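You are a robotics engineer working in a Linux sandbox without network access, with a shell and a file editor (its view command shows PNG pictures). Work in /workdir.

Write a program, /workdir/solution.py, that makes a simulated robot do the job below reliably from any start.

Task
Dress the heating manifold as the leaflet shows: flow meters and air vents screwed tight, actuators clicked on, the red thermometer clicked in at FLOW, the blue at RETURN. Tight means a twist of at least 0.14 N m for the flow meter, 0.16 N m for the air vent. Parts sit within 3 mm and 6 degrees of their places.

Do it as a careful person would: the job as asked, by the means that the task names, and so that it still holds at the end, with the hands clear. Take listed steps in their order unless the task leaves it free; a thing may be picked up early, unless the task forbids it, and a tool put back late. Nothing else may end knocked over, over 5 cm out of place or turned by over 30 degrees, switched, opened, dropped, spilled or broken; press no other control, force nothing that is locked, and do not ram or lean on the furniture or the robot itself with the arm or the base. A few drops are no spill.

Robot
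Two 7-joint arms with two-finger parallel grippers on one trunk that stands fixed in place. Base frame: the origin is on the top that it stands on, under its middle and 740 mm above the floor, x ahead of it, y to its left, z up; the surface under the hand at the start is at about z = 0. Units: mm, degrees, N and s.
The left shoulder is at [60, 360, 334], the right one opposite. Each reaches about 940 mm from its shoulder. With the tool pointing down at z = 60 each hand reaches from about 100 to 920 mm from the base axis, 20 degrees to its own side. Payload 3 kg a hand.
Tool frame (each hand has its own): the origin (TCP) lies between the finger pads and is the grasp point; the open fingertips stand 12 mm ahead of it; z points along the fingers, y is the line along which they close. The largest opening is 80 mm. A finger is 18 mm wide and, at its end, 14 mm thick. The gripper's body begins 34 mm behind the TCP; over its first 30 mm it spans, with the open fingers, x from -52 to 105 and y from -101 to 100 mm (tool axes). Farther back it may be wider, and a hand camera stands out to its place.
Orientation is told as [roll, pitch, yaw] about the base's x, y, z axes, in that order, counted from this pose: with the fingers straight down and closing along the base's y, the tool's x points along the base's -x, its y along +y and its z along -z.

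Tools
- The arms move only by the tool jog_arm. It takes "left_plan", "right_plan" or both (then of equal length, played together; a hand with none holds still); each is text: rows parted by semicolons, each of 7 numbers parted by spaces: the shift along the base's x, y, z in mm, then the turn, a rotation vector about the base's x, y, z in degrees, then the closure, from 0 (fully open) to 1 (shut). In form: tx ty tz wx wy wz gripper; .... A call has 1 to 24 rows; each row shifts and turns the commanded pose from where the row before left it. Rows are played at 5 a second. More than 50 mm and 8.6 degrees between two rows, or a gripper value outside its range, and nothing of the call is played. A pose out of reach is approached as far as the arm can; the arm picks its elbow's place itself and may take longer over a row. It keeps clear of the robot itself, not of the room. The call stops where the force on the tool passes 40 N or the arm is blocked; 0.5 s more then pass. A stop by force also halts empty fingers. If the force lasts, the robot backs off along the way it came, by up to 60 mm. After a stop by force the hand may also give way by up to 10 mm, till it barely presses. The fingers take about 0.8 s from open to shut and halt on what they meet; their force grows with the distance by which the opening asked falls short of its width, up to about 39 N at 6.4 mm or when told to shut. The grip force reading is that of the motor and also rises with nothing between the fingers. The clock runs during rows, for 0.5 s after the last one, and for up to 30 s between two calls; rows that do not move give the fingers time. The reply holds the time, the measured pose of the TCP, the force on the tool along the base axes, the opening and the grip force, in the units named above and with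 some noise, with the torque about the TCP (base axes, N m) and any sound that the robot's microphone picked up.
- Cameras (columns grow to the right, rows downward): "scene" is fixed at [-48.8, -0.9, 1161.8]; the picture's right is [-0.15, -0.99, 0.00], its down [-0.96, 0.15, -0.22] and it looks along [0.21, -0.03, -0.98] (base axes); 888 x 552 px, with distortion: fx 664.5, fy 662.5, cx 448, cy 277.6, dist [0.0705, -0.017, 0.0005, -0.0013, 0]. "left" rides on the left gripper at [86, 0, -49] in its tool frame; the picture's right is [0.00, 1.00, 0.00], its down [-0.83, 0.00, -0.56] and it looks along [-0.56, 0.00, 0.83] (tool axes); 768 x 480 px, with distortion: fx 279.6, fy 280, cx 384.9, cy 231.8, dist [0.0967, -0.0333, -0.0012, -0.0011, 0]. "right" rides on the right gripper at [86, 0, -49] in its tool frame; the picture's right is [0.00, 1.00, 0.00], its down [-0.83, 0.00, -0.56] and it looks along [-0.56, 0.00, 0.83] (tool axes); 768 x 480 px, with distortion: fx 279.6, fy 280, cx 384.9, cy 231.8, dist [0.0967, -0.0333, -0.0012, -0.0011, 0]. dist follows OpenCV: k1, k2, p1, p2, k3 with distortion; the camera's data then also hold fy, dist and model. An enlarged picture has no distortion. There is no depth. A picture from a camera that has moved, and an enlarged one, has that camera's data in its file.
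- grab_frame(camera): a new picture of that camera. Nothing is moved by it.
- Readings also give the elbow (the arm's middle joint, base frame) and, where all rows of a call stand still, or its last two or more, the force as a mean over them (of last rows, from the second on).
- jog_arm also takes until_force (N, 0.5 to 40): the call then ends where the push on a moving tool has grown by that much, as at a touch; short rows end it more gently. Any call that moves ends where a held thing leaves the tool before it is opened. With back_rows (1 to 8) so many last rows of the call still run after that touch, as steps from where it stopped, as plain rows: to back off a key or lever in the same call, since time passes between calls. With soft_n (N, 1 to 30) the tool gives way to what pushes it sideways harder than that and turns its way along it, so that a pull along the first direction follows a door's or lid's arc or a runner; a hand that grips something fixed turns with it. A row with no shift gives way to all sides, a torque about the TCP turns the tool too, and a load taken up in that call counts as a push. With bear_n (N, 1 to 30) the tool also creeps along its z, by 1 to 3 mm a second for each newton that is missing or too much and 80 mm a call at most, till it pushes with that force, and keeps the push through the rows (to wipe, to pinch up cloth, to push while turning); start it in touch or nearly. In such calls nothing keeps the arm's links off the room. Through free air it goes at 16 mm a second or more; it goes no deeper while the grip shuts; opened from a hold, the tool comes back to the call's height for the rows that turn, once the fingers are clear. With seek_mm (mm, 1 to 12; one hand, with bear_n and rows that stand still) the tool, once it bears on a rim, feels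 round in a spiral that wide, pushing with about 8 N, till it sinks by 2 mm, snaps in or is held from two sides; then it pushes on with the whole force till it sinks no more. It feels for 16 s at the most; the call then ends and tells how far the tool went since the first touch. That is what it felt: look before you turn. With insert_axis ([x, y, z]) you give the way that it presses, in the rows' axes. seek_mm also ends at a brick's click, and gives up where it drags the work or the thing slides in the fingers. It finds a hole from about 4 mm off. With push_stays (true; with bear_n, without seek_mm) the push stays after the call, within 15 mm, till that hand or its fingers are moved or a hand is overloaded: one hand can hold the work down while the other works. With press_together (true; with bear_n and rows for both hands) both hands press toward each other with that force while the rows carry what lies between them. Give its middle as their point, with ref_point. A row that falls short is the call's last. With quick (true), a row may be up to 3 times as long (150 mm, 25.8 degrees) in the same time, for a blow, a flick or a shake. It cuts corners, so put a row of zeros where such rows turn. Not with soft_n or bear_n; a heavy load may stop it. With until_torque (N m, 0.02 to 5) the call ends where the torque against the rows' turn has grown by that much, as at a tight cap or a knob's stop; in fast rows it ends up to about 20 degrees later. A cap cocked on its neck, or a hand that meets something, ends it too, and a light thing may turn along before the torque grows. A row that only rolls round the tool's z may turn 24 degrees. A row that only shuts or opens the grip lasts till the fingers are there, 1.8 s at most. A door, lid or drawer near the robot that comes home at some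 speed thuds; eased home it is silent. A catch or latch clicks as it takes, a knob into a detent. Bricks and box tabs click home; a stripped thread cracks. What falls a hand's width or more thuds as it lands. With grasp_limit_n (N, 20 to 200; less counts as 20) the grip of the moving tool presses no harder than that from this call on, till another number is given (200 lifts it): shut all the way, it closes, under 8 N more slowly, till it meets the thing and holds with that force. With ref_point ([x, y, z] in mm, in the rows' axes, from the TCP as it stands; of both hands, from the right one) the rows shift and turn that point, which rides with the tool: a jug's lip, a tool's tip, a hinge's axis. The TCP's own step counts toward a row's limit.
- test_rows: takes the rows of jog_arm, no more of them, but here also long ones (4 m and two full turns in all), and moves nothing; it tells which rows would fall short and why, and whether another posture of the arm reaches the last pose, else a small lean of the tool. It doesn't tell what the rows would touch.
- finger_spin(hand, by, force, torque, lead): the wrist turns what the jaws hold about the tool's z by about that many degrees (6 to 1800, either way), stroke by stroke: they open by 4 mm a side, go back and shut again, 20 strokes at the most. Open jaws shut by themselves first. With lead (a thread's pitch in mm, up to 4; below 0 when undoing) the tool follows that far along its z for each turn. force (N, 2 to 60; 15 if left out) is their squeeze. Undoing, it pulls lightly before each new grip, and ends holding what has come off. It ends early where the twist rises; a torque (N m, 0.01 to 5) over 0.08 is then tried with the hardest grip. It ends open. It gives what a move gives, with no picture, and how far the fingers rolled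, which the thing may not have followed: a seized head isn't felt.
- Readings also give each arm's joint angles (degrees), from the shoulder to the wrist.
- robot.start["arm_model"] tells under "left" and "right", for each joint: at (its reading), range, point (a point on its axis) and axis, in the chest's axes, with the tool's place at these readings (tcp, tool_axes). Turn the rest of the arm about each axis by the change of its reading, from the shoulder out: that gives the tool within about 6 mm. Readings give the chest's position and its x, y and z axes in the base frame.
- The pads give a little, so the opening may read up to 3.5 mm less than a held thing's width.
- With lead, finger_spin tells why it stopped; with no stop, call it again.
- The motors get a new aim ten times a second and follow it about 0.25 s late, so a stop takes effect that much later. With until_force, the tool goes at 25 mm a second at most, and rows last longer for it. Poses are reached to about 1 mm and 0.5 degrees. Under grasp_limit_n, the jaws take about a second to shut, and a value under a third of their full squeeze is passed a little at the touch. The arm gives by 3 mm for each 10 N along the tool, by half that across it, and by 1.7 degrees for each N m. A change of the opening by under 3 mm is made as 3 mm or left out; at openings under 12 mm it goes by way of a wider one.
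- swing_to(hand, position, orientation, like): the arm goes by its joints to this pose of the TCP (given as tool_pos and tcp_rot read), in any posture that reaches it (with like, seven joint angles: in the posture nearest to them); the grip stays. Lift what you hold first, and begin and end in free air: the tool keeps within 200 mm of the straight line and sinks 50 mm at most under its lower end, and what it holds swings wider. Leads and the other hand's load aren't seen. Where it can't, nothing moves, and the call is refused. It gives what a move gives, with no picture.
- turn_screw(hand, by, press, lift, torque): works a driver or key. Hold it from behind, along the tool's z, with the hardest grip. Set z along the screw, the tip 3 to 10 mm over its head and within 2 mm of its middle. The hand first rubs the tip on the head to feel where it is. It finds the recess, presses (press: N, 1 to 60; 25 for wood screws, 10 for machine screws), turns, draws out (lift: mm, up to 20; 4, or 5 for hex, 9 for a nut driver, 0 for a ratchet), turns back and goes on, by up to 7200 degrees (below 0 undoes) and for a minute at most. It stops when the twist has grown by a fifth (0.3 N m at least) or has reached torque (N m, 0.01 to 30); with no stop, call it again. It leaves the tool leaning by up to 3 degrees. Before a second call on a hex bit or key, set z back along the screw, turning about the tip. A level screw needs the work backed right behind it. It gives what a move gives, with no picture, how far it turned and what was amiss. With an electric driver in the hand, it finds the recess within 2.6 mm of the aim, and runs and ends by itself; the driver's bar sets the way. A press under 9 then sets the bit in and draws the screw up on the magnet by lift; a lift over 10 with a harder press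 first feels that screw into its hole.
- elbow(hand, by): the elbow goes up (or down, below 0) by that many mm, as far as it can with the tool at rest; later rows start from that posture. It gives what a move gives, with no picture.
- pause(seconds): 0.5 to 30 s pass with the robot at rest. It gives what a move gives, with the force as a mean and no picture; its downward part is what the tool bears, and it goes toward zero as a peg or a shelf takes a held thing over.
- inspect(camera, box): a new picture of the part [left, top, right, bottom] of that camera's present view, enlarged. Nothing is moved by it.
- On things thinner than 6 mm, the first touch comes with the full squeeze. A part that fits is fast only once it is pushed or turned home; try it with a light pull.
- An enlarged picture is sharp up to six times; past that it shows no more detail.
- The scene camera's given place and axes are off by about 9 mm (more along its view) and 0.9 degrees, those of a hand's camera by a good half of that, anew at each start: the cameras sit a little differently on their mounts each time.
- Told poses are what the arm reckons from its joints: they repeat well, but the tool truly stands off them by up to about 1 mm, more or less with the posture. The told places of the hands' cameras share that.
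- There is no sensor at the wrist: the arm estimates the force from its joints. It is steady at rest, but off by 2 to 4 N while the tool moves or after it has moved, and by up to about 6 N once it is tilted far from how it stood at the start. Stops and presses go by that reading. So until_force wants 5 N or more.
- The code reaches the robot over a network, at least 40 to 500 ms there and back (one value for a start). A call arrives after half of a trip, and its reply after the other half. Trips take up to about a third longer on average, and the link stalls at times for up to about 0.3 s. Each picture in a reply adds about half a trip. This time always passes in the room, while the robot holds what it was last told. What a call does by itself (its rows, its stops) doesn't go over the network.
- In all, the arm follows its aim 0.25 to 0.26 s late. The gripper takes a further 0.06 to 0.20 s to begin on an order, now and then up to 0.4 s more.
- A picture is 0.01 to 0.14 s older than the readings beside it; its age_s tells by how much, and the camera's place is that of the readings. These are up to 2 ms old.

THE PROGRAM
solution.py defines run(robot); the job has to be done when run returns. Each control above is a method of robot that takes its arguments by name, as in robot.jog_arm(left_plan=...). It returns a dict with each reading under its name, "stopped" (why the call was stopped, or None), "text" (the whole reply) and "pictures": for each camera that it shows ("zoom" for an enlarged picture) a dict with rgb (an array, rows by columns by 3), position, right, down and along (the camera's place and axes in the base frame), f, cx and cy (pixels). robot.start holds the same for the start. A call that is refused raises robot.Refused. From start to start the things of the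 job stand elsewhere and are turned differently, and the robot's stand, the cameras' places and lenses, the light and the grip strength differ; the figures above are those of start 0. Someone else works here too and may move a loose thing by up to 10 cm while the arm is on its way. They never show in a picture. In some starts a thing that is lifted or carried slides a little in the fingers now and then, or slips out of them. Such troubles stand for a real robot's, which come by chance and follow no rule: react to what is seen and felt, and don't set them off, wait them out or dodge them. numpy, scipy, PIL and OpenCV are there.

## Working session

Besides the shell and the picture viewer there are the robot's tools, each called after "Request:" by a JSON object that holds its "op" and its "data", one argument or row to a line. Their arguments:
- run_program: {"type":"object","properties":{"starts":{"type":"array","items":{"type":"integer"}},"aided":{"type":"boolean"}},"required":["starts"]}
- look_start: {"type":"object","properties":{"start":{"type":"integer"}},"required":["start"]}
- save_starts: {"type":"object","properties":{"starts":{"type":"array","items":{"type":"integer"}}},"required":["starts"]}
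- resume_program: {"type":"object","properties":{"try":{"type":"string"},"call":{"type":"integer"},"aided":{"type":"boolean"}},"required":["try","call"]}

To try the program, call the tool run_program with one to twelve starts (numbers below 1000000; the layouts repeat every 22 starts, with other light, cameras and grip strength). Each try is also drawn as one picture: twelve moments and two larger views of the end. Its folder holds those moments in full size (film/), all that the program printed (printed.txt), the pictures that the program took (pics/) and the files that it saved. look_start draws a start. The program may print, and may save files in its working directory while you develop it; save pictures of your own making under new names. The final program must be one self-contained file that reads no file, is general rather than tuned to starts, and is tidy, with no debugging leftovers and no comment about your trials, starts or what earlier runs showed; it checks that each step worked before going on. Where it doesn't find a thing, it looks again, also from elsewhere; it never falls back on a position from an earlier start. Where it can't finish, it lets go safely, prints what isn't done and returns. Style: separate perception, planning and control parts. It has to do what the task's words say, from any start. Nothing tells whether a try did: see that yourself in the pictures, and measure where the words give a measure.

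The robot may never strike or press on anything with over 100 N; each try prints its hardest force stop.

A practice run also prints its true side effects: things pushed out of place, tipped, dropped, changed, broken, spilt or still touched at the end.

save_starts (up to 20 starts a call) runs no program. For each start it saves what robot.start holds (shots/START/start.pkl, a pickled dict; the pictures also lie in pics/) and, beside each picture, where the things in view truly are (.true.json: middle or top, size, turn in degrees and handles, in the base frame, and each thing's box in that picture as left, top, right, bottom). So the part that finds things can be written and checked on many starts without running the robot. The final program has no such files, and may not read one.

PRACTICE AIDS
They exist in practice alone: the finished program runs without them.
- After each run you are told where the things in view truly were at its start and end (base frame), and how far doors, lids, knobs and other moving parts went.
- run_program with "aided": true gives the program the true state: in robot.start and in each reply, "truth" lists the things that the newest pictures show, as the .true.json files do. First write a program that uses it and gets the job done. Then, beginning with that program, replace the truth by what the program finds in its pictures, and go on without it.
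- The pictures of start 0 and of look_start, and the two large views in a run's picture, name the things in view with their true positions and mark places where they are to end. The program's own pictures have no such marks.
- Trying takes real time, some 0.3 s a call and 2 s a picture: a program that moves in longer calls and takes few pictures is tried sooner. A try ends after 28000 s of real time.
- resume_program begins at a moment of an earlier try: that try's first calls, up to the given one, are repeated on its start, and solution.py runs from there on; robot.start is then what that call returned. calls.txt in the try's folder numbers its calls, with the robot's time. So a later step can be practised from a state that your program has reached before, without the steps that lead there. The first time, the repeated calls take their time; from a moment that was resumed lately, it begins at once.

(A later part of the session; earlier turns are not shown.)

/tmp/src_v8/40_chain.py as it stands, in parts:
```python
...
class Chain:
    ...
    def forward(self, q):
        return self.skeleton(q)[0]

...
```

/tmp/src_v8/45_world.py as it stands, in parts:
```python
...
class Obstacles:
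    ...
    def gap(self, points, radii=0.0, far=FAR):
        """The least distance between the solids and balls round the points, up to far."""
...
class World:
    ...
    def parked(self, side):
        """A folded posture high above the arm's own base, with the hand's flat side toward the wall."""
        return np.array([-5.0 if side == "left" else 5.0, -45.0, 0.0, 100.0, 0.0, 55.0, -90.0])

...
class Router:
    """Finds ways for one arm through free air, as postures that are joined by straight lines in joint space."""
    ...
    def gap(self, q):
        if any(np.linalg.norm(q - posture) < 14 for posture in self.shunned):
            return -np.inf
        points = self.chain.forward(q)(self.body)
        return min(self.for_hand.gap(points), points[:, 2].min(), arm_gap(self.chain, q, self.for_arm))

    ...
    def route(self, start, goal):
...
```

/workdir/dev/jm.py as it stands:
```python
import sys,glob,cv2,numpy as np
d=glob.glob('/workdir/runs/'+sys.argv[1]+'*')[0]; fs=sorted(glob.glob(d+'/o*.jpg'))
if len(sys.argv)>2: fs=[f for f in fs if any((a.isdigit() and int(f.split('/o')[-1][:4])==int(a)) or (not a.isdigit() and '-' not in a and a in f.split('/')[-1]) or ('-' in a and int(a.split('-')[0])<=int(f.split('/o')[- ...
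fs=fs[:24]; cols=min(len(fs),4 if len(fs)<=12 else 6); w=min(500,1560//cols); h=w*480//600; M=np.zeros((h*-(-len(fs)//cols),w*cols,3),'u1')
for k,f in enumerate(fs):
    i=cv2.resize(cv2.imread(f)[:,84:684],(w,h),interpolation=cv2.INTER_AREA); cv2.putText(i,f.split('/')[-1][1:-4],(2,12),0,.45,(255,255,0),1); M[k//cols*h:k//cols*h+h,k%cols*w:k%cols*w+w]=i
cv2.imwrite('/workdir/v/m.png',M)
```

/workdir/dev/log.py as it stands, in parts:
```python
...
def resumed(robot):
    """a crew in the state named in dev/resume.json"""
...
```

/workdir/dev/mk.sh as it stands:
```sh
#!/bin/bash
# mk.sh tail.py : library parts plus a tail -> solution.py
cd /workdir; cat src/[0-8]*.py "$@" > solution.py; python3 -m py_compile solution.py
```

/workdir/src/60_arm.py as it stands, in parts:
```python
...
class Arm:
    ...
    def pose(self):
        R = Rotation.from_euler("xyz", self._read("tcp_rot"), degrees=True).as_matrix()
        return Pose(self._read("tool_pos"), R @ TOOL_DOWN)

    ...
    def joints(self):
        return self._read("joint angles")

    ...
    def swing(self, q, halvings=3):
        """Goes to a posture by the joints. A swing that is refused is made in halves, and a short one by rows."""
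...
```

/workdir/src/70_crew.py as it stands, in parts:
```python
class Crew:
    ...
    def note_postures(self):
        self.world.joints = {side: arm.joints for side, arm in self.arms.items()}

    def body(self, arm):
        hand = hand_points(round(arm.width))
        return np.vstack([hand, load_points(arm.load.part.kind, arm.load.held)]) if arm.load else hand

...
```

```bash
cd /workdir && dev/L 059_start72 949 1004 200 | cut -c1-150 | grep -v swing_to; python3 dev/jm.py 059_start72 949 961 969 980 1004 1020 1034 1042
```

```text
[949]   locate_resting actuator d=[-0.2 -0.   0. ] ang=0.0 s=0.85
[950]   jog_arm r  t=2106 [332.8 150.   93.8] F [ 0.  -0.9  1. ] w 55.1 q7 -177.3 T 0.1 
[951] * jog_arm r {'until_force': 14} t=2109 [332.9 149.8  37.2] F [-1.   0.6  3.2] w 55.1 q7 -176.9 T 0.24 
[952] * jog_arm r {'grasp_limit_n': 200} t=2110 [332.9 149.8  37.1] F [-1.1  0.6  3.3] w 40.1 q7 -176.9 T 0.24 
[953] * jog_arm r {'until_force': 22} t=2114 [332.5 149.6 102. ] F [-0.1  2.1  1.3] w 40.1 q7 -177.2 T 0.0 
[956]   jog_arm r  t=2122 [237.4 207.4  88.2] F [ 0.5  0.7 -2. ] w 40.1 q7 18.2 T 0.1 
[957]   jog_arm r  t=2123 [237.7 207.   47.7] F [-0.6 -0.7 -0.3] w 40.1 q7 18.1 T 0.25 
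[958] * jog_arm r {'until_force': 12} t=2125 [237.9 207.2  22.7] F [-0.6 -0.2  0.4] w 40.1 q7 18.0 T 0.38 
[959]   jog_arm r  t=2126 [237.8 207.2  22.8] F [-0.5 -0.2  0.9] w 55.1 q7 18.0 T 0.37 
[960]   jog_arm r  t=2128 [237.6 207.4  88.1] F [ 0.7 -0.2  0.2] w 55.1 q7 18.9 T -0.07 
[961]   locate_resting actuator d=[-0.7  4.4  0. ] ang=0.5 s=0.80
[961] MOVE actuator ^ right h35 t70 s0 r0 [229.3 204.4  20.5] tilt 90 -> [330.  150.   26.5] cost 0.6 0.3 cpu 7
[962]   jog_arm r  t=2132 [237.5 207.3  87.8] F [ 0.7 -0.3  0.1] w 55.1 q7 18.9 T -0.07 
[968]   jog_arm r  t=2140 [223.4 198.5  85.2] F [1.5 0.2 0.6] w 55.1 q7 75.3 T 0.09 
[969]   locate_resting actuator d=[0.7 0.9 0. ] ang=0.4 s=0.68
[970]   jog_arm r  t=2144 [223.7 199.3  77.6] F [2.2 0.2 1.3] w 55.1 q7 76.4 T 0.1 
[971] * jog_arm r {'until_force': 14} t=2147 [223.7 198.9  20.4] F [0.2 0.  1.3] w 55.1 q7 86.1 T 0.05 
[972] * jog_arm r {'grasp_limit_n': 200} t=2149 [223.7 199.   20.6] F [ 0.  -0.1  1.5] w 39.4 q7 86.1 T 0.05 
[973] * jog_arm r {'until_force': 22} t=2152 [224.1 198.8  85.5] F [-0.3  0.2 -1.7] w 36.0 q7 75.1 T -0.29 
[979]   jog_arm r  t=2161 [330.3 149.8 100. ] F [ 2.1 -1.3 -1.6] w 35.8 q7 29.5 T 0.04 
[980]   locate_held d=[-1.   0.1 -0.1] ang=[-0.  -0.5 -0. ] s=0.02
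[980] TROUBLE the actuator does not sit in the fingers as it should
[986]   jog_arm r  t=2170 [223.7 198.2  85.8] F [-1.  -0.2 -0.4] w 35.8 q7 75.3 T -0.12 
[987] * jog_arm r {'until_force': 10} t=2173 [223.3 199.3  55.7] F [-0.2 -0.3  1.8] w 35.8 q7 80.3 T -0.04 stopped in row 2 (right hand): the force on
[988]   jog_arm r  t=2174 [223.3 199.3  55.7] F [ 0.  -0.3  1.4] w 54.7 q7 80.4 T -0.04 
[989]   jog_arm r  t=2175 [223.3 198.6  85.9] F [0.  0.8 0.4] w 54.7 q7 75.2 T -0.2 
[993]   jog_arm r  t=2180 [230.1 202.7 176.9] F [ 1.2 -1.6  0.6] w 54.7 q7 32.9 T -0.07 
[997]   jog_arm r  t=2186 [256.6 139.7 162.7] F [1.3 0.9 0. ] w 54.7 q7 -53.0 T 0.06 
[998] RECOUNT gone [] new [] missing [] cpu 10
[998] MOVE actuator ^ right h35 t70 s0 r0 [229.9 205.3  20.5] tilt 90 -> [330.  150.   26.5] cost 0.6 0.3 cpu 13
[999]   jog_arm r  t=2190 [256.6 139.7 162.7] F [1.3 1.  0.1] w 54.7 q7 -53.0 T 0.07 
[1003]   jog_arm r  t=2197 [224.  198.8  85.7] F [1.9 0.4 1.8] w 54.7 q7 74.6 T -0.03 
[1004]   locate_resting actuator d=[5.6 6.1 0. ] ang=1.2 s=0.11
[1004] TROUBLE the actuator is not where it was expected
```

View /workdir/v/m.png

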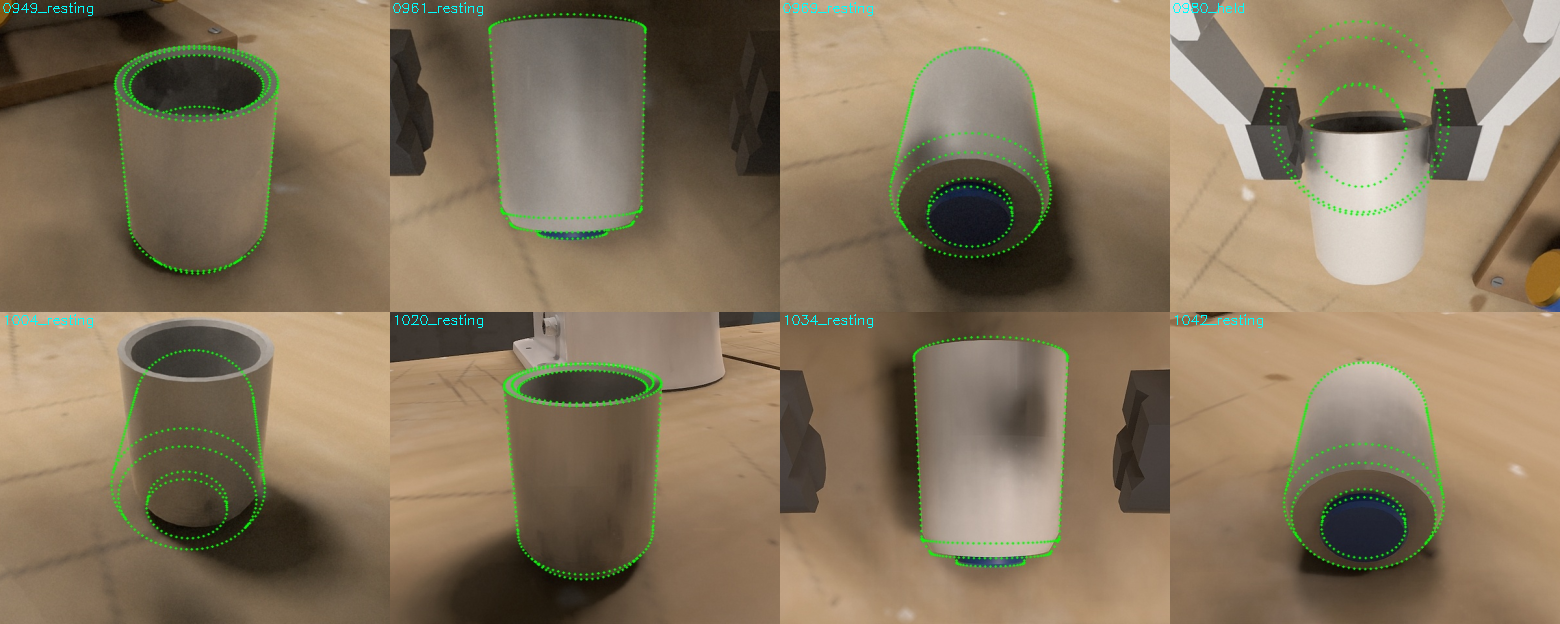

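Request:
{"op": "run_program", "data": {
  "starts": [74,75,76,78,80]
}}

```text
start 74: the program ran to its end; ended at 2038 s after 961 calls; force stops 1, the hardest at 67 N; side effects: none; picture: runs/060_start74/film.png
truly, at the start (base frame, mm): locking collar middle [120.0, 132.0, 8.0], turned 84.0 degrees; adapter ring middle [225.0, -61.0, 6.0], turned 168.0 degrees; locking collar middle [550.0, 304.0, 8.0], turned 42.0 degrees; adapter ring middle [435.0, -443.0, 6.0], turned -132.0 degrees; locking collar middle [235.0, 202.0, 8.0], turned 121.0 degrees; adapter ring middle [135.0, -67.0, 6.0], turned -110.0 degrees; locking collar middle [246.0, 277.0, 8.0], turned -53.0 degrees; adapter ring middle [192.0, -260.0, 6.0], turned -132.0 degrees; flow meter middle [378.0, 179.0, 11.0], turned 74.0 degrees; valve actuator middle [304.0, -326.0, 27.0], turned -67.0 degrees; flow meter middle [323.0, 225.0, 11.0], turned -57.0 degrees; valve actuator middle [317.0, -440.0, 21.0], turned -152.0 degrees; flow meter middle [463.0, 206.0, 11.0], turned 22.0 degrees; valve actuator middle [454.0, -277.0, 21.0], turned 136.0 degrees; flow meter middle [321.0, 309.0, 11.0], turned -42.0 degrees; valve actuator middle [473.0, -377.0, 21.0], turned 56.0 degrees
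truly, at the end (base frame, mm): locking collar middle [375.0, -115.0, 74.0], turned -7.0 degrees; locking collar middle [375.0, 35.0, 74.0], turned -77.0 degrees; adapter ring middle [285.0, 35.0, 72.0], turned -42.0 degrees; locking collar middle [375.0, -15.0, 74.0], turned 19.0 degrees; locking collar middle [375.0, -65.0, 74.0], turned -124.0 degrees; flow meter middle [375.0, -15.0, 94.0], turned 178.0 degrees; valve actuator middle [285.0, 35.0, 93.0], turned -91.0 degrees; flow meter middle [375.0, -115.0, 94.0], turned -32.0 degrees; valve actuator middle [285.0, -115.0, 93.0], turned -71.0 degrees; flow meter middle [375.0, -65.0, 94.0], turned -47.0 degrees; valve actuator middle [285.0, -65.0, 93.0], turned -56.0 degrees; flow meter middle [375.0, 35.0, 94.0], turned -66.0 degrees; valve actuator middle [285.0, -15.0, 93.0], turned 113.0 degrees; air vent middle [285.0, -180.0, 93.0], turned 72.0 degrees; red thermometer middle [375.0, 104.0, 84.0], turned -84.0 degrees; air vent middle [375.0, -180.0, 93.0], turned -30.0 degrees
Trying again: the air vent is not where it was expected.
The manifold is dressed.
calls 960 t 2037.8 cpu 157

start 75: the program ran to its end; ended at 2209 s after 1051 calls; force stops 0; side effects: none; picture: runs/060_start75/film.png
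truly, at the start (base frame, mm): locking collar middle [308.0, 180.0, 8.0], turned 156.0 degrees; adapter ring middle [203.0, -209.0, 6.0], turned -110.0 degrees; locking collar middle [233.0, 95.0, 8.0], turned -107.0 degrees; adapter ring middle [197.0, -307.0, 6.0], turned -46.0 degrees; locking collar middle [123.0, -160.0, 8.0], turned -178.0 degrees; adapter ring middle [461.0, -555.0, 6.0], turned -45.0 degrees; locking collar middle [116.0, 143.0, 8.0], turned 131.0 degrees; adapter ring middle [256.0, -379.0, 6.0], turned -109.0 degrees; flow meter middle [408.0, 139.0, 11.0], turned 162.0 degrees; valve actuator middle [377.0, -384.0, 27.0], turned -95.0 degrees; flow meter middle [304.0, 239.0, 11.0], turned 155.0 degrees; flow meter middle [357.0, 88.0, 28.0], turned -72.0 degrees; valve actuator middle [450.0, -373.0, 21.0], turned -135.0 degrees; flow meter middle [421.0, 235.0, 11.0], turned -141.0 degrees; valve actuator middle [498.0, -468.0, 21.0], turned -30.0 degrees; air vent middle [471.0, -182.0, 16.0], turned -76.0 degrees
truly, at the end (base frame, mm): locking collar middle [375.0, -115.0, 74.0], turned 174.0 degrees; adapter ring middle [285.0, -165.0, 72.0], turned 111.0 degrees; locking collar middle [375.0, -65.0, 74.0], turned -148.0 degrees; adapter ring middle [285.0, -115.0, 72.0], turned -156.0 degrees; locking collar middle [374.0, -165.0, 74.0], turned 22.0 degrees; locking collar middle [375.0, -214.0, 74.0], turned -38.0 degrees; adapter ring middle [285.0, -215.0, 72.0], turned 171.0 degrees; flow meter middle [375.0, -165.0, 94.0], turned -148.0 degrees; valve actuator middle [285.0, -215.0, 93.0], turned -85.0 degrees; flow meter middle [375.0, -215.0, 94.0], turned 31.0 degrees; valve actuator middle [285.0, -115.0, 93.0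], turned 88.0 degrees; flow meter middle [375.0, -65.0, 94.0], turned -120.0 degrees; valve actuator middle [285.0, -165.0, 93.0], turned 60.0 degrees; flow meter middle [375.0, -115.0, 94.0], turned -26.0 degrees; valve actuator middle [285.0, -65.0, 93.0], turned -44.0 degrees; air vent middle [285.0, -280.0, 93.0], turned -173.0 degrees
Trying again: the flow meter slipped out of the fingers.
Trying again: the flow meter slipped out of the fingers.
Trying again: the actuator slipped out of the fingers.
Trying again: the actuator does not come up.
The manifold is dressed.
calls 1050 t 2209.3 cpu 197

start 76: the program ran to its end; ended at 2231 s after 1078 calls; force stops 0; side effects: none; picture: runs/060_start76/film.png
truly, at the start (base frame, mm): locking collar middle [410.0, 419.0, 8.0], turned 73.0 degrees; adapter ring middle [87.0, -141.0, 6.0], turned -89.0 degrees; locking collar middle [366.0, 307.0, 8.0], turned -44.0 degrees; adapter ring middle [198.0, -161.0, 6.0], turned 115.0 degrees; locking collar middle [169.0, 144.0, 8.0], turned -19.0 degrees; adapter ring middle [537.0, -270.0, 6.0], turned 67.0 degrees; locking collar middle [606.0, 339.0, 8.0], turned -25.0 degrees; adapter ring middle [374.0, -190.0, 6.0], turned -24.0 degrees; flow meter middle [283.0, 266.0, 11.0], turned -31.0 degrees; valve actuator middle [262.0, -210.0, 27.0], turned -87.0 degrees; valve actuator middle [291.0, -279.0, 21.0], turned -129.0 degrees; flow meter middle [424.0, 292.0, 28.0], turned -96.0 degrees; valve actuator middle [454.0, -214.0, 27.0], turned -89.0 degrees; flow meter middle [330.0, 389.0, 11.0], turned 74.0 degrees; valve actuator middle [417.0, -283.0, 21.0], turned 6.0 degrees; air vent middle [474.0, 26.0, 16.0], turned 8.0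 degrees
truly, at the end (base frame, mm): locking collar middle [375.0, 135.0, 74.0], turned -46.0 degrees; adapter ring middle [285.0, -15.0, 72.0], turned -79.0 degrees; locking collar middle [376.0, 85.0, 74.0], turned 123.0 degrees; adapter ring middle [285.0, 35.0, 72.0], turned 55.0 degrees; locking collar middle [376.0, -15.0, 74.0], turned 68.0 degrees; locking collar middle [375.0, 35.0, 74.0], turned -55.0 degrees; flow meter middle [375.0, 85.0, 94.0], turned -165.0 degrees; valve actuator middle [285.0, -15.0, 93.0], turned 24.0 degrees; flow meter middle [375.0, -15.0, 94.0], turned -101.0 degrees; valve actuator middle [285.0, 35.0, 93.0], turned -56.0 degrees; flow meter middle [375.0, 135.0, 94.0], turned -98.0 degrees; valve actuator middle [285.0, 135.0, 93.0], turned -41.0 degrees; flow meter middle [375.0, 35.0, 94.0], turned -71.0 degrees; valve actuator middle [285.0, 85.0, 93.0], turned 31.0 degrees; air vent middle [375.0, -80.0, 93.0], turned -133.0 degrees; red thermometer middle [375.0, 204.0, 84.0], turned 138.0 degrees
Trying again: the flow meter slipped out of the fingers.
Trying again: the flow meter slipped out of the fingers.
Trying again: the air vent slipped out of the fingers.
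Trying again: the actuator slipped out of the fingers.
The manifold is dressed.
calls 1077 t 2231.4 cpu 173

start 78: the program ran to its end; ended at 2602 s after 1026 calls; force stops 0; side effects: none; picture: runs/060_start78/film.png
truly, at the start (base frame, mm): locking collar middle [430.0, 104.0, 8.0], turned -108.0 degrees; adapter ring middle [446.0, -397.0, 6.0], turned -2.0 degrees; locking collar middle [215.0, 82.0, 8.0], turned 49.0 degrees; adapter ring middle [208.0, -91.0, 6.0], turned 128.0 degrees; flow meter middle [350.0, 132.0, 28.0], turned -82.0 degrees; valve actuator middle [277.0, -402.0, 27.0], turned -94.0 degrees; flow meter middle [287.0, 241.0, 11.0], turned 131.0 degrees; valve actuator middle [377.0, -464.0, 21.0], turned -62.0 degrees; flow meter middle [286.0, 138.0, 28.0], turned -117.0 degrees; valve actuator middle [548.0, -415.0, 21.0], turned -178.0 degrees; flow meter middle [479.0, 194.0, 11.0], turned 92.0 degrees; valve actuator middle [513.0, -523.0, 21.0], turned 8.0 degrees; air vent middle [453.0, -198.0, 16.0], turned 153.0 degrees; red thermometer middle [465.0, -93.0, 22.0], turned -90.0 degrees; air vent middle [467.0, -279.0, 16.0], turned 175.0 degrees; blue thermometer middle [465.0, -17.0, 22.0], turned -90.0 degrees
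truly, at the end (base frame, mm): locking collar middle [375.0, -165.0, 74.0], turned -127.0 degrees; locking collar middle [375.0, -65.0, 74.0], turned 131.0 degrees; locking collar middle [375.0, -115.0, 74.0], turned 6.0 degrees; locking collar middle [375.0, -215.0, 74.0], turned 128.0 degrees; flow meter middle [375.0, -65.0, 94.0], turned -147.0 degrees; valve actuator middle [285.0, -65.0, 93.0], turned -110.0 degrees; flow meter middle [375.0, -215.0, 94.0], turned -71.0 degrees; valve actuator middle [285.0, -115.0, 93.0], turned 63.0 degrees; flow meter middle [375.0, -115.0, 94.0], turned -99.0 degrees; valve actuator middle [285.0, -215.0, 93.0], turned 21.0 degrees; flow meter middle [375.0, -165.0, 94.0], turned -62.0 degrees; valve actuator middle [285.0, -165.0, 93.0], turned 21.0 degrees; air vent middle [375.0, -280.0, 93.0], turned 38.0 degrees; red thermometer middle [375.0, 4.0, 84.0], turned 157.0 degrees; air vent middle [285.0, -280.0, 93.0], turned -132.0 degrees; blue thermometer middle [285.0, 4.0, 84.0], turned -108.0 degrees
Trying again: the flow meter slipped out of the fingers.
Trying again: the flow meter slipped out of the fingers.
Trying again: the flow meter slipped out of the fingers.
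Trying again: the flow meter slipped out of the fingers.
Trying again: the actuator slipped out of the fingers.
The manifold is dressed.
calls 1024 t 2601.4 cpu 193

start 80: the program ran to its end; ended at 2164 s after 1005 calls; force stops 0; side effects: none; picture: runs/060_start80/film.png
truly, at the start (base frame, mm): locking collar middle [402.0, 247.0, 8.0], turned -14.0 degrees; adapter ring middle [168.0, -118.0, 6.0], turned 8.0 degrees; locking collar middle [520.0, 110.0, 8.0], turned -174.0 degrees; adapter ring middle [145.0, -234.0, 6.0], turned 155.0 degrees; locking collar middle [91.0, -113.0, 8.0], turned 34.0 degrees; adapter ring middle [180.0, -179.0, 6.0], turned -1.0 degrees; locking collar middle [203.0, 24.0, 8.0], turned -78.0 degrees; adapter ring middle [186.0, -449.0, 6.0], turned -43.0 degrees; flow meter middle [141.0, 99.0, 11.0], turned -147.0 degrees; valve actuator middle [304.0, -401.0, 21.0], turned 37.0 degrees; flow meter middle [226.0, 177.0, 11.0], turned -138.0 degrees; valve actuator middle [375.0, -551.0, 21.0], turned -167.0 degrees; flow meter middle [403.0, 71.0, 11.0], turned -43.0 degrees; valve actuator middle [397.0, -377.0, 27.0], turned -80.0 degrees; flow meter middle [389.0, 175.0, 28.0], turned -86.0 degrees; valve actuator middle [445.0, -455.0, 21.0], turned -179.0 degrees
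truly, at the end (base frame, mm): locking collar middle [375.0, -115.0, 74.0], turned -134.0 degrees; locking collar middle [375.0, -65.0, 74.0], turned 144.0 degrees; adapter ring middle [285.0, -215.0, 72.0], turned -106.0 degrees; locking collar middle [375.0, -215.0, 74.0], turned -38.0 degrees; locking collar middle [375.0, -165.0, 74.0], turned 163.0 degrees; adapter ring middle [285.0, -165.0, 72.0], turned -124.0 degrees; flow meter middle [375.0, -215.0, 94.0], turned -69.0 degrees; valve actuator middle [285.0, -165.0, 93.0], turned -56.0 degrees; flow meter middle [375.0, -115.0, 94.0], turned 27.0 degrees; valve actuator middle [285.0, -115.0, 93.0], turned 62.0 degrees; flow meter middle [375.0, -165.0, 94.0], turned 43.0 degrees; valve actuator middle [285.0, -65.0, 93.0], turned -34.0 degrees; flow meter middle [375.0, -65.0, 94.0], turned 106.0 degrees; valve actuator middle [285.0, -215.0, 93.0], turned 24.0 degrees; air vent middle [285.0, -280.0, 93.0], turned 125.0 degrees; red thermometer middle [375.0, 4.0, 84.0], turned 158.0 degrees
Trying again: the actuator is not where it was expected.
The manifold is dressed.
calls 1003 t 2163.4 cpu 212
```

```bash
cd /workdir; grep -nE "force|overload|blocked" runs/060_start74/log.txt | grep -v "until_force'\?: [0-9]*} t" | grep -v finger_spin | cut -c1-260 | head; grep -E "stopped" runs/060_start74/log.txt | grep -v "finger_spin\|as much as was asked" | cut -c1-300|head; echo; n=$(grep "does not come up" runs/060_start75/log.txt | head -1 | sed -E 's/^\[([0-9]+)\].*/\1/'); dev/L 060_start75 $((n-32)) $((n+40)) 220 | grep -v swing_to
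```

```text
177:[197] * swing_to r  t=478 [351.8 -41.5 122.4] F [-8.7 -6.5 31.9] w 27.7 q7 64.4 T -0.42 stopped (right hand): the force on the tool passed its limit at 67 N (the readings are from after the stop); the commanded pose is now the measured one
[197] * swing_to r  t=478 [351.8 -41.5 122.4] F [-8.7 -6.5 31.9] w 27.7 q7 64.4 T -0.42 stopped (right hand): the force on the tool passed its limit at 67 N (the readings are from after the stop); the commanded pose is now the measured one
[197] TROUBLE the right arm stopped on its way

[884]   jog_arm r  t=1920 [ 428.7 -550.8   94.4] F [0.2 0.8 0.7] w 54.9 q7 -27.5 T 0.2 
[885] * jog_arm r {'until_force': 14} t=1923 [ 428.6 -551.2   37.9] F [ 2.6  1.4 -0.2] w 54.9 q7 -27.5 T 0.23 
[886] * jog_arm r {'grasp_limit_n': 200} t=1924 [ 428.6 -551.2   38. ] F [ 2.7  1.6 -0.3] w 40.2 q7 -27.6 T 0.23 
[887] * jog_arm r {'until_force': 22} t=1928 [ 429.2 -550.6  102.7] F [ 0.6  0.7 -0.6] w 40.2 q7 -27.6 T 0.04 
[893]   jog_arm r  t=1936 [ 284.9 -114.4  163.2] F [ 1.6 -0.3  0.3] w 40.2 q7 -44.9 T 0.33 
[894]   locate_held d=[-1.8  0.5  1.1] ang=[ 0.2 -0.2  0. ] s=0.70
[895]   locate_guide d=[ 0.  -0.3 -0. ]
[896] * jog_arm r {'until_force': 16} t=1939 [ 284.9 -116.7  122.2] F [0.  0.  0.4] w 40.2 q7 -45.1 T 0.27 
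[897]   jog_arm r  t=1940 [ 285.  -116.6  122.4] F [0.  0.1 0.6] w 40.2 q7 -45.1 T 0.27 
[898] * jog_arm r {'bear_n': 8} t=1944 [ 285.1 -116.2  105.3] F [-1.4 -0.8 16.3] w 40.2 q7 -45.1 T 0.11 
[899] * jog_arm r {'bear_n': 16, 'soft_n': 4} t=1946 [ 284.9 -116.   104.3] F [ 0.2  1.2 12.1] w 40.2 q7 -45.2 T 0.16 heard: snap
[900]   jog_arm r  t=1948 [ 284.9 -116.1  104.3] F [0.1 0.  0. ] w 55.3 q7 -45.1 T 0.1 
[901]   jog_arm r  t=1949 [ 284.5 -117.4  158.3] F [1.1 0.  0. ] w 55.3 q7 -45.4 T -0.08 
[902]   locate_fitted actuator d=[-0.1  0.9 -1.1] ang=0.5 s=0.67
[902] MOVE actuator ^ right h35 t70 s0 r-15 [ 450.4 -372.7   20.5] tilt 90 -> [330.  150.   26.5] cost 1.4 0.3 cpu 167
[903]   jog_arm r  t=1957 [ 284.4 -117.2  159.1] F [0.7 0.1 0.1] w 46.2 q7 -45.4 T -0.11 
[909]   jog_arm r  t=1964 [ 440.7 -372.7   89.7] F [ 1.  -0.1 -0.3] w 46.2 q7 -93.4 T 0.26 
[910]   locate_resting actuator d=[-1.6 -6.5  0. ] ang=2.9 s=0.67
[911]   jog_arm r  t=1967 [ 438.9 -379.    81.7] F [ 1.5 -0.4 -0.1] w 46.2 q7 -97.7 T 0.28 
[912] * jog_arm r {'until_force': 14} t=1970 [ 439.6 -379.5   24.5] F [ 0.8 -0.6 -0.6] w 46.2 q7 -115.2 T 0.27 
[913] * jog_arm r {'grasp_limit_n': 200} t=1972 [ 439.1 -379.6   24.6] F [ 1.7 -0.3 -0.6] w 39.9 q7 -115.2 T 0.24 
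[914] * jog_arm r {'until_force': 22} t=1973 [ 438.4 -379.2   51.8] F [ 1.3  0.4 -1. ] w 23.4 q7 -108.4 T 0.07 stopped in row 2 (right hand): the held thing left the tool
[915]   jog_arm r  t=1975 [ 438.4 -379.3   51.8] F [ 1.7  0.2 -1. ] w 46.2 q7 -108.4 T 0.07 
[916]   jog_arm r  t=1976 [ 438.2 -379.4   90.1] F [ 0.9  1.  -0.8] w 46.2 q7 -94.2 T 0.0 
[916] TROUBLE the actuator does not come up
[920]   jog_arm r  t=1982 [ 443.1 -384.6  176.2] F [1.  1.  1.2] w 46.2 q7 27.7 T 0.17 
[923]   jog_arm r  t=1985 [ 443.3 -374.7  175.7] F [-1.   1.6  0.8] w 46.2 q7 -27.3 T 0.09 
[924] RECOUNT gone [] new [('actuator', [456.0, -365.0, 20.0], 90)] missing [] cpu 171
[924] MOVE actuator ^ right h35 t70 s0 r-15 [ 456.5 -365.3   20.5] tilt 90 -> [330.  150.   26.5] cost 1.4 0.3 cpu 177
[925]   jog_arm r  t=1995 [ 443.2 -374.7  175.7] F [-1.2  1.5  0.8] w 46.2 q7 -27.3 T 0.09 
[931]   jog_arm r  t=2003 [ 445.8 -365.1   90. ] F [1.4 0.5 0.5] w 46.2 q7 -94.6 T 0.16 
[932]   locate_resting actuator d=[ 0.7 -0.   0. ] ang=0.0 s=0.68
[933]   jog_arm r  t=2006 [ 447.1 -365.6   81.1] F [ 0.6 -1.6  1.1] w 46.2 q7 -98.2 T 0.24 
[934] * jog_arm r {'until_force': 14} t=2009 [ 447.2 -365.5   24.2] F [ 1.4 -0.9 -0.9] w 46.2 q7 -115.7 T 0.23 
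[935] * jog_arm r {'grasp_limit_n': 200} t=2011 [ 447.2 -365.5   24.2] F [ 1.4 -0.7 -0.8] w 40.2 q7 -115.7 T 0.23 
[936] * jog_arm r {'until_force': 22} t=2014 [ 447.3 -365.8   89.8] F [ 2.1 -0.1 -0.7] w 40.2 q7 -94.3 T 0.08 
[943]   jog_arm r  t=2025 [334.7 151.4 101.6] F [-1.4  1.5  1.8] w 39.9 q7 29.9 T 0.31 
[944]   locate_held d=[-1.4  0.9  0.1] ang=[ 0.  -4.9  0.1] s=0.83
[945]   jog_arm r  t=2026 [334.9 151.1  62.5] F [-1.6  1.5  1.1] w 39.9 q7 33.7 T 0.21 
[946] * jog_arm r {'until_force': 12} t=2028 [333.8 149.6  38.6] F [-2.  -0.6  4.6] w 39.9 q7 36.0 T 0.17 stopped in row 2 (right hand): the force on the tool changed by as much as was asked
[947]   jog_arm r  t=2030 [332.9 149.8  38.3] F [-2.   2.   1.7] w 54.9 q7 35.5 T 0.36 
[948]   jog_arm r  t=2031 [333.  149.5 101.3] F [-1.8  2.2  1.7] w 54.9 q7 34.1 T 0.25 
[949]   locate_resting actuator d=[-1.2 -0.7  0. ] ang=0.0 s=0.91
[949] MOVE actuator 3 left h38 t0 s0 r0 [328.8 149.3  26.5] tilt 0 -> [ 284.6 -165.    93. ] cost 0.3 0.0 cpu 180
[954]   jog_arm l  t=2041 [385.3 388.  915.6] F [ 0.8 -0.4  0.3] w 54.9 q7 -88.9 T 0.19 
```

```bash
cd /workdir && dev/L 060_start74 172 215 250; ls runs/060_start74/*.pkl | head -8;  ls runs/060_start74/film; sed -n 190,202p runs/060_start74/calls.txt
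```

```text
[172]   jog_arm r  t=356 [376.1 -16.  114.7] F [ 2.5 -0.1  0. ] w 26.2 q7 2.3 T -0.14 
[173] * finger_spin r {'by': 881, 'force': 15, 'lead': 1.5} t=416 [375.2 -15.3 110.9] F [ 1.   0.1 -0.2] w 25.8 q7 -12.9 T -0.15 fingers rolled: 881.0 | strokes: 7
[174] * finger_spin r {'by': 480, 'force': 15, 'lead': 1.5, 'torque': 0.25} t=443 [374.4 -15.3 109.9] F [ 0.5 -0.9 -0.1] w 25.5 q7 43.7 T -0.08 fingers rolled: 238.0 | strokes: 4 | stopped: the twist at the wrist rose to the torque asked for
[177]   jog_arm r  t=446 [374.1 -15.2 110.2] F [ 0.8 -1.8 -0.7] w 25.5 q7 118.9 T -0.06 
[178]   jog_arm r  t=448 [374.1 -15.3 110.2] F [ 0.8 -1.8 -0.7] w 33.4 q7 118.9 T -0.06 
[179]   jog_arm r  t=448 [376.1 -15.  110.2] F [ 1.2 -1.1  0.9] w 33.4 q7 117.5 T -0.2 
[180] * jog_arm r {'until_force': 10} t=450 [376.2 -16.2  91.6] F [ 1.9 -2.8  0.6] w 33.4 q7 112.0 T -0.2 
[181]   jog_arm r  t=451 [376.4 -15.9  91.8] F [ 0.5 -1.5  1. ] w 33.4 q7 90.4 T -0.05 
[182] * jog_arm r {'grasp_limit_n': 40} t=453 [375.7 -16.2  91.5] F [-2.5 -3.   0.6] w 22.8 q7 90.4 T -0.19 
[183]   jog_arm r  t=455 [375.  -15.6  91.7] F [-3.3 -4.8 -0.3] w 22.8 q7 118.1 T 0.2 
[184]   jog_arm r  t=457 [375.  -15.6  91.6] F [ 0.6 -2.2 -0.7] w 33.8 q7 118.1 T -0.07 
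[185]   jog_arm r  t=459 [376.  -15.5  91.3] F [ 1.8 -1.5  0.5] w 33.8 q7 72.0 T -0.16 
[186] * jog_arm r {'grasp_limit_n': 40} t=460 [375.6 -15.7  91.2] F [ 1.  -3.2 -0.7] w 22.8 q7 72.1 T -0.13 
[187]   jog_arm r  t=462 [375.2 -15.2  91.3] F [-1.7 -0.3 -0.4] w 22.8 q7 118.9 T 0.2 
[188]   jog_arm r  t=464 [375.2 -15.2  91.3] F [ 3.   0.3 -1. ] w 33.8 q7 118.8 T -0.07 
[189]   jog_arm r  t=466 [376.3 -15.7  91.9] F [ 3.6 -0.4 -0.2] w 33.8 q7 72.2 T -0.13 
[190] * jog_arm r {'grasp_limit_n': 40} t=467 [375.9 -16.2  91.5] F [ 1.4 -1.9  0.1] w 22.8 q7 72.3 T -0.14 
[191]   jog_arm r  t=470 [375.4 -15.2  91.5] F [-3.5 -1.7  0.3] w 22.8 q7 118.2 T 0.15 
[192]   jog_arm r  t=471 [375.4 -15.3  91.5] F [ 2.  -1.9 -0.6] w 33.8 q7 118.2 T -0.12 
[193]   jog_arm r  t=472 [375.4 -15.3  91.5] F [ 1.8 -1.7 -0.6] w 30.0 q7 118.2 T -0.11 
[194]   jog_arm r  t=474 [375.5 -15.6 169.1] F [ 2.3 -0.9  0.2] w 30.0 q7 118.9 T -0.18 
[195]   locate_fitted flow meter d=[ 0.1 -0.2 -0.2] ang=0.1 s=0.82
[195] MOVE flow meter ~ left h36 t-90 s0 r0 [462.9 206.3  11. ] tilt 97 -> [480. 450.  11.] cost 0.1 0.1 cpu 97
[196]   swing_to r  t=477 [355.  -43.2 105.1] F [ 0.7 -2.1 -1.3] w 30.0 q7 79.9 T -0.29 
[197] * swing_to r  t=478 [351.8 -41.5 122.4] F [-8.7 -6.5 31.9] w 27.7 q7 64.4 T -0.42 stopped (right hand): the force on the tool passed its limit at 67 N (the readings are from after the stop)
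[197] TROUBLE the right arm stopped on its way
[198]   swing_to r  t=480 [355.4 -43.4 104.5] F [ 2.1  0.8 -0.8] w 30.0 q7 79.9 T -0.07 
[199]   swing_to r  t=481 [355.6 -43.7 200. ] F [ 0.5 -0.4 -0.1] w 30.0 q7 85.2 T -0.21 
[200]   swing_to r  t=483 [420.  -49.9 220. ] F [ 2.9  1.  -1.1] w 30.0 q7 48.2 T -0.17 
[201]   swing_to r  t=486 [ 570.8 -225.6  610.4] F [ 2.1 -2.  -1.4] w 30.0 q7 -39.0 T -0.12 
[202]   swing_to r  t=488 [ 384.9 -332.1  915.8] F [ 3.8 -3.1  3.3] w 30.0 q7 -90.1 T 0.17 
[203]   jog_arm l  t=490 [385.4 388.  915.2] F [-1.4 -0.8 -2.5] w 30.4 q7 -88.8 T 0.02 
[204]   swing_to l  t=491 [618.8 288.4 542.6] F [-0.9 -0.7 -1.1] w 30.4 q7 -49.9 T -0.06 
[205]   swing_to l  t=493 [521.8 202.6 141.8] F [-1.   0.  -0.4] w 30.4 q7 -11.7 T -0.14 
[206]   swing_to l  t=494 [470.7 202.5  78.8] F [-1.2 -0.3 -0.7] w 30.4 q7 -3.6 T 0.07 
[207]   jog_arm l  t=495 [471.1 202.5  79.2] F [-1.2 -0.3 -0.8] w 30.4 q7 -3.8 T 0.05 
[208]   locate_resting flow meter d=[ 0.3  0.  -0. ] ang=0.0 s=0.86
[209]   jog_arm l  t=497 [471.1 202.6  71.5] F [-1.3 -0.2 -0.6] w 30.4 q7 -3.6 T 0.01 
[210] * jog_arm l {'until_force': 14} t=500 [470.7 202.7  14.3] F [-1.4 -0.9 -0.8] w 30.4 q7 -2.8 T -0.01 
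[211] * jog_arm l {'grasp_limit_n': 200} t=501 [470.7 202.6  14.4] F [-1.2 -1.  -0.4] w 14.8 q7 -2.8 T -0.01 
[212] * jog_arm l {'until_force': 22} t=505 [470.2 202.3  79.6] F [-1.9 -0.4 -0.4] w 14.8 q7 -3.6 T -0.32 
[213]   swing_to l  t=507 [494.4 417.8  79. ] F [-2.2 -1.2 -0.4] w 14.8 q7 -8.6 T -0.12 
[214]   swing_to l  t=509 [489.2 449.9  79.1] F [-1.  -2.1 -0.3] w 14.8 q7 -10.0 T -0.22 
[215]   jog_arm l  t=510 [489.2 449.8  79.2] F [-0.9 -2.  -0.3] w 14.8 q7 -10.0 T -0.25 
runs/060_start74/state0069.pkl
runs/060_start74/state0119.pkl
runs/060_start74/state0145.pkl
runs/060_start74/state0195.pkl
runs/060_start74/state0220.pkl
runs/060_start74/state0237.pkl
runs/060_start74/state0288.pkl
runs/060_start74/state0305.pkl
00_0s.png
01_34s.png
02_97s.png
03_124s.png
04_259s.png
05_416s.png
06_581s.png
07_860s.png
08_1277s.png
09_1494s.png
10_1746s.png
11_2038s.png
190 467.2 s jog_arm
191 469.7 s jog_arm
192 471.3 s jog_arm
193 472.4 s jog_arm
194 473.8 s jog_arm
195 473.9 s inspect
196 477.1 s swing_to
197 478.4 s swing_to
198 479.6 s swing_to
199 481.3 s swing_to
200 483.0 s swing_to
201 485.9 s swing_to
202 487.9 s swing_to
```

```bash
cd /workdir && cat > dev/t_route.py <<'E'
def run(robot):
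    c,seats=resumed(robot); a=c.arms['right']; c.note_postures(); R=Router(c.world,'right',c.body(a)); print('start',a.joints.tolist(),a.width)
    stops=R.route(a.joints,c.world.parked('right'))
    for q in stops: print(q,a.chain.forward(q).p,a.chain.forward(q).axis,round(R.gap(q),1))
    for q in stops[:2]:
        try: a.swing(q)
        except Trouble as t: print(t)
        print('at',a.joints.tolist(),a.pose.p,a.pose.axis)
E
dev/mk.sh dev/log.py dev/t_route.py; echo '{"start":74,"state":"060_start74/state0195.pkl","call":195}' > dev/resume.json
```

```text
(no output)
```

Request:
{"op": "resume_program", "data": {
  "try": "runs/060_start74",
  "call": 195
}}

```text
start 74: the program ran to its end; ended at 477 s after 2 calls; force stops 1, the hardest at 47 N; side effects: ufh meter is still touched; picture: runs/061_start74/film.png
truly, at the start (base frame, mm): locking collar middle [120.0, 132.0, 8.0], turned 84.0 degrees; adapter ring middle [225.0, -61.0, 6.0], turned 168.0 degrees; locking collar middle [550.0, 304.0, 8.0], turned 42.0 degrees; adapter ring middle [435.0, -443.0, 6.0], turned -132.0 degrees; locking collar middle [235.0, 202.0, 8.0], turned 121.0 degrees; adapter ring middle [135.0, -67.0, 6.0], turned -110.0 degrees; locking collar middle [246.0, 277.0, 8.0], turned -53.0 degrees; adapter ring middle [192.0, -260.0, 6.0], turned -132.0 degrees; flow meter middle [378.0, 179.0, 11.0], turned 74.0 degrees; valve actuator middle [304.0, -326.0, 27.0], turned -67.0 degrees; flow meter middle [323.0, 225.0, 11.0], turned -57.0 degrees; valve actuator middle [317.0, -440.0, 21.0], turned -152.0 degrees; flow meter middle [463.0, 206.0, 11.0], turned 22.0 degrees; valve actuator middle [454.0, -277.0, 21.0], turned 136.0 degrees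; flow meter middle [321.0, 309.0, 11.0], turned -42.0 degrees; valve actuator middle [473.0, -377.0, 21.0], turned 56.0 degrees
truly, at the end (base frame, mm): locking collar middle [120.0, 132.0, 8.0], turned 84.0 degrees; adapter ring middle [225.0, -61.0, 6.0], turned 168.0 degrees; locking collar middle [550.0, 304.0, 8.0], turned 42.0 degrees; locking collar middle [235.0, 202.0, 8.0], turned 121.0 degrees; adapter ring middle [135.0, -67.0, 6.0], turned -110.0 degrees; locking collar middle [246.0, 277.0, 8.0], turned -53.0 degrees; adapter ring middle [192.0, -260.0, 6.0], turned -132.0 degrees; flow meter middle [375.0, -15.0, 94.0], turned 178.0 degrees; valve actuator middle [304.0, -326.0, 27.0], turned -67.0 degrees; flow meter middle [323.0, 225.0, 11.0], turned -57.0 degrees; flow meter middle [463.0, 206.0, 11.0], turned 22.0 degrees; flow meter middle [375.0, 35.0, 94.0], turned -66.0 degrees; air vent middle [466.0, -83.0, 16.0], turned 84.0 degrees; red thermometer middle [465.0, 7.0, 22.0], turned -90.0 degrees; air vent middle [469.0, -170.0, 27.0], turned -78.0 degrees; blue thermometer middle [444.0, 121.0, 16.0], turned 31.0 degrees
start [135.3, 54.7, -88.6, 137.9, 65.4, 63.8, 118.9] 30.0
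[108.6  29.7 -66.  137.8  56.3  60.2  79.3] [354.3 -43.3 105.1] [-0.4  0.1 -0.9] -0.2
[ 81.9   4.7 -43.4 137.7  47.2  56.5  39.7] [366.7  -9.2 193.6] [-0.4  0.4 -0.8] 55.8
[ 31.1 -42.8  -0.4 137.5  29.9  49.6 -35.5] [403.3 -99.2 569.9] [ 0.3  0.6 -0.7] 60.0
[ 27.7 -17.1 -15.4 122.7  21.1  69.3 -39.8] [ 524.6 -202.2  448. ] [ 0.   0.4 -0.9] 60.0
[ 23.8 -28.9 -11.4 102.5   2.5  54.  -61. ] [ 541.1 -280.8  775. ] [ 0.7  0.3 -0.6] 60.0
[  5. -45.   0. 100.   0.  55. -90.] [ 385.4 -331.8  915.5] [ 0.9  0.1 -0.3] 60.0
at [107.2, 28.4, -64.6, 137.9, 55.1, 59.1, 79.9] [354.9 -43.7 104.8] [-0.4  0.1 -0.9]
the right arm stopped on its way
at [97.7, 20.8, -57.2, 138.7, 52.2, 58.1, 65.3] [351.3 -43.5 113.4] [-0.4  0.2 -0.9]
```

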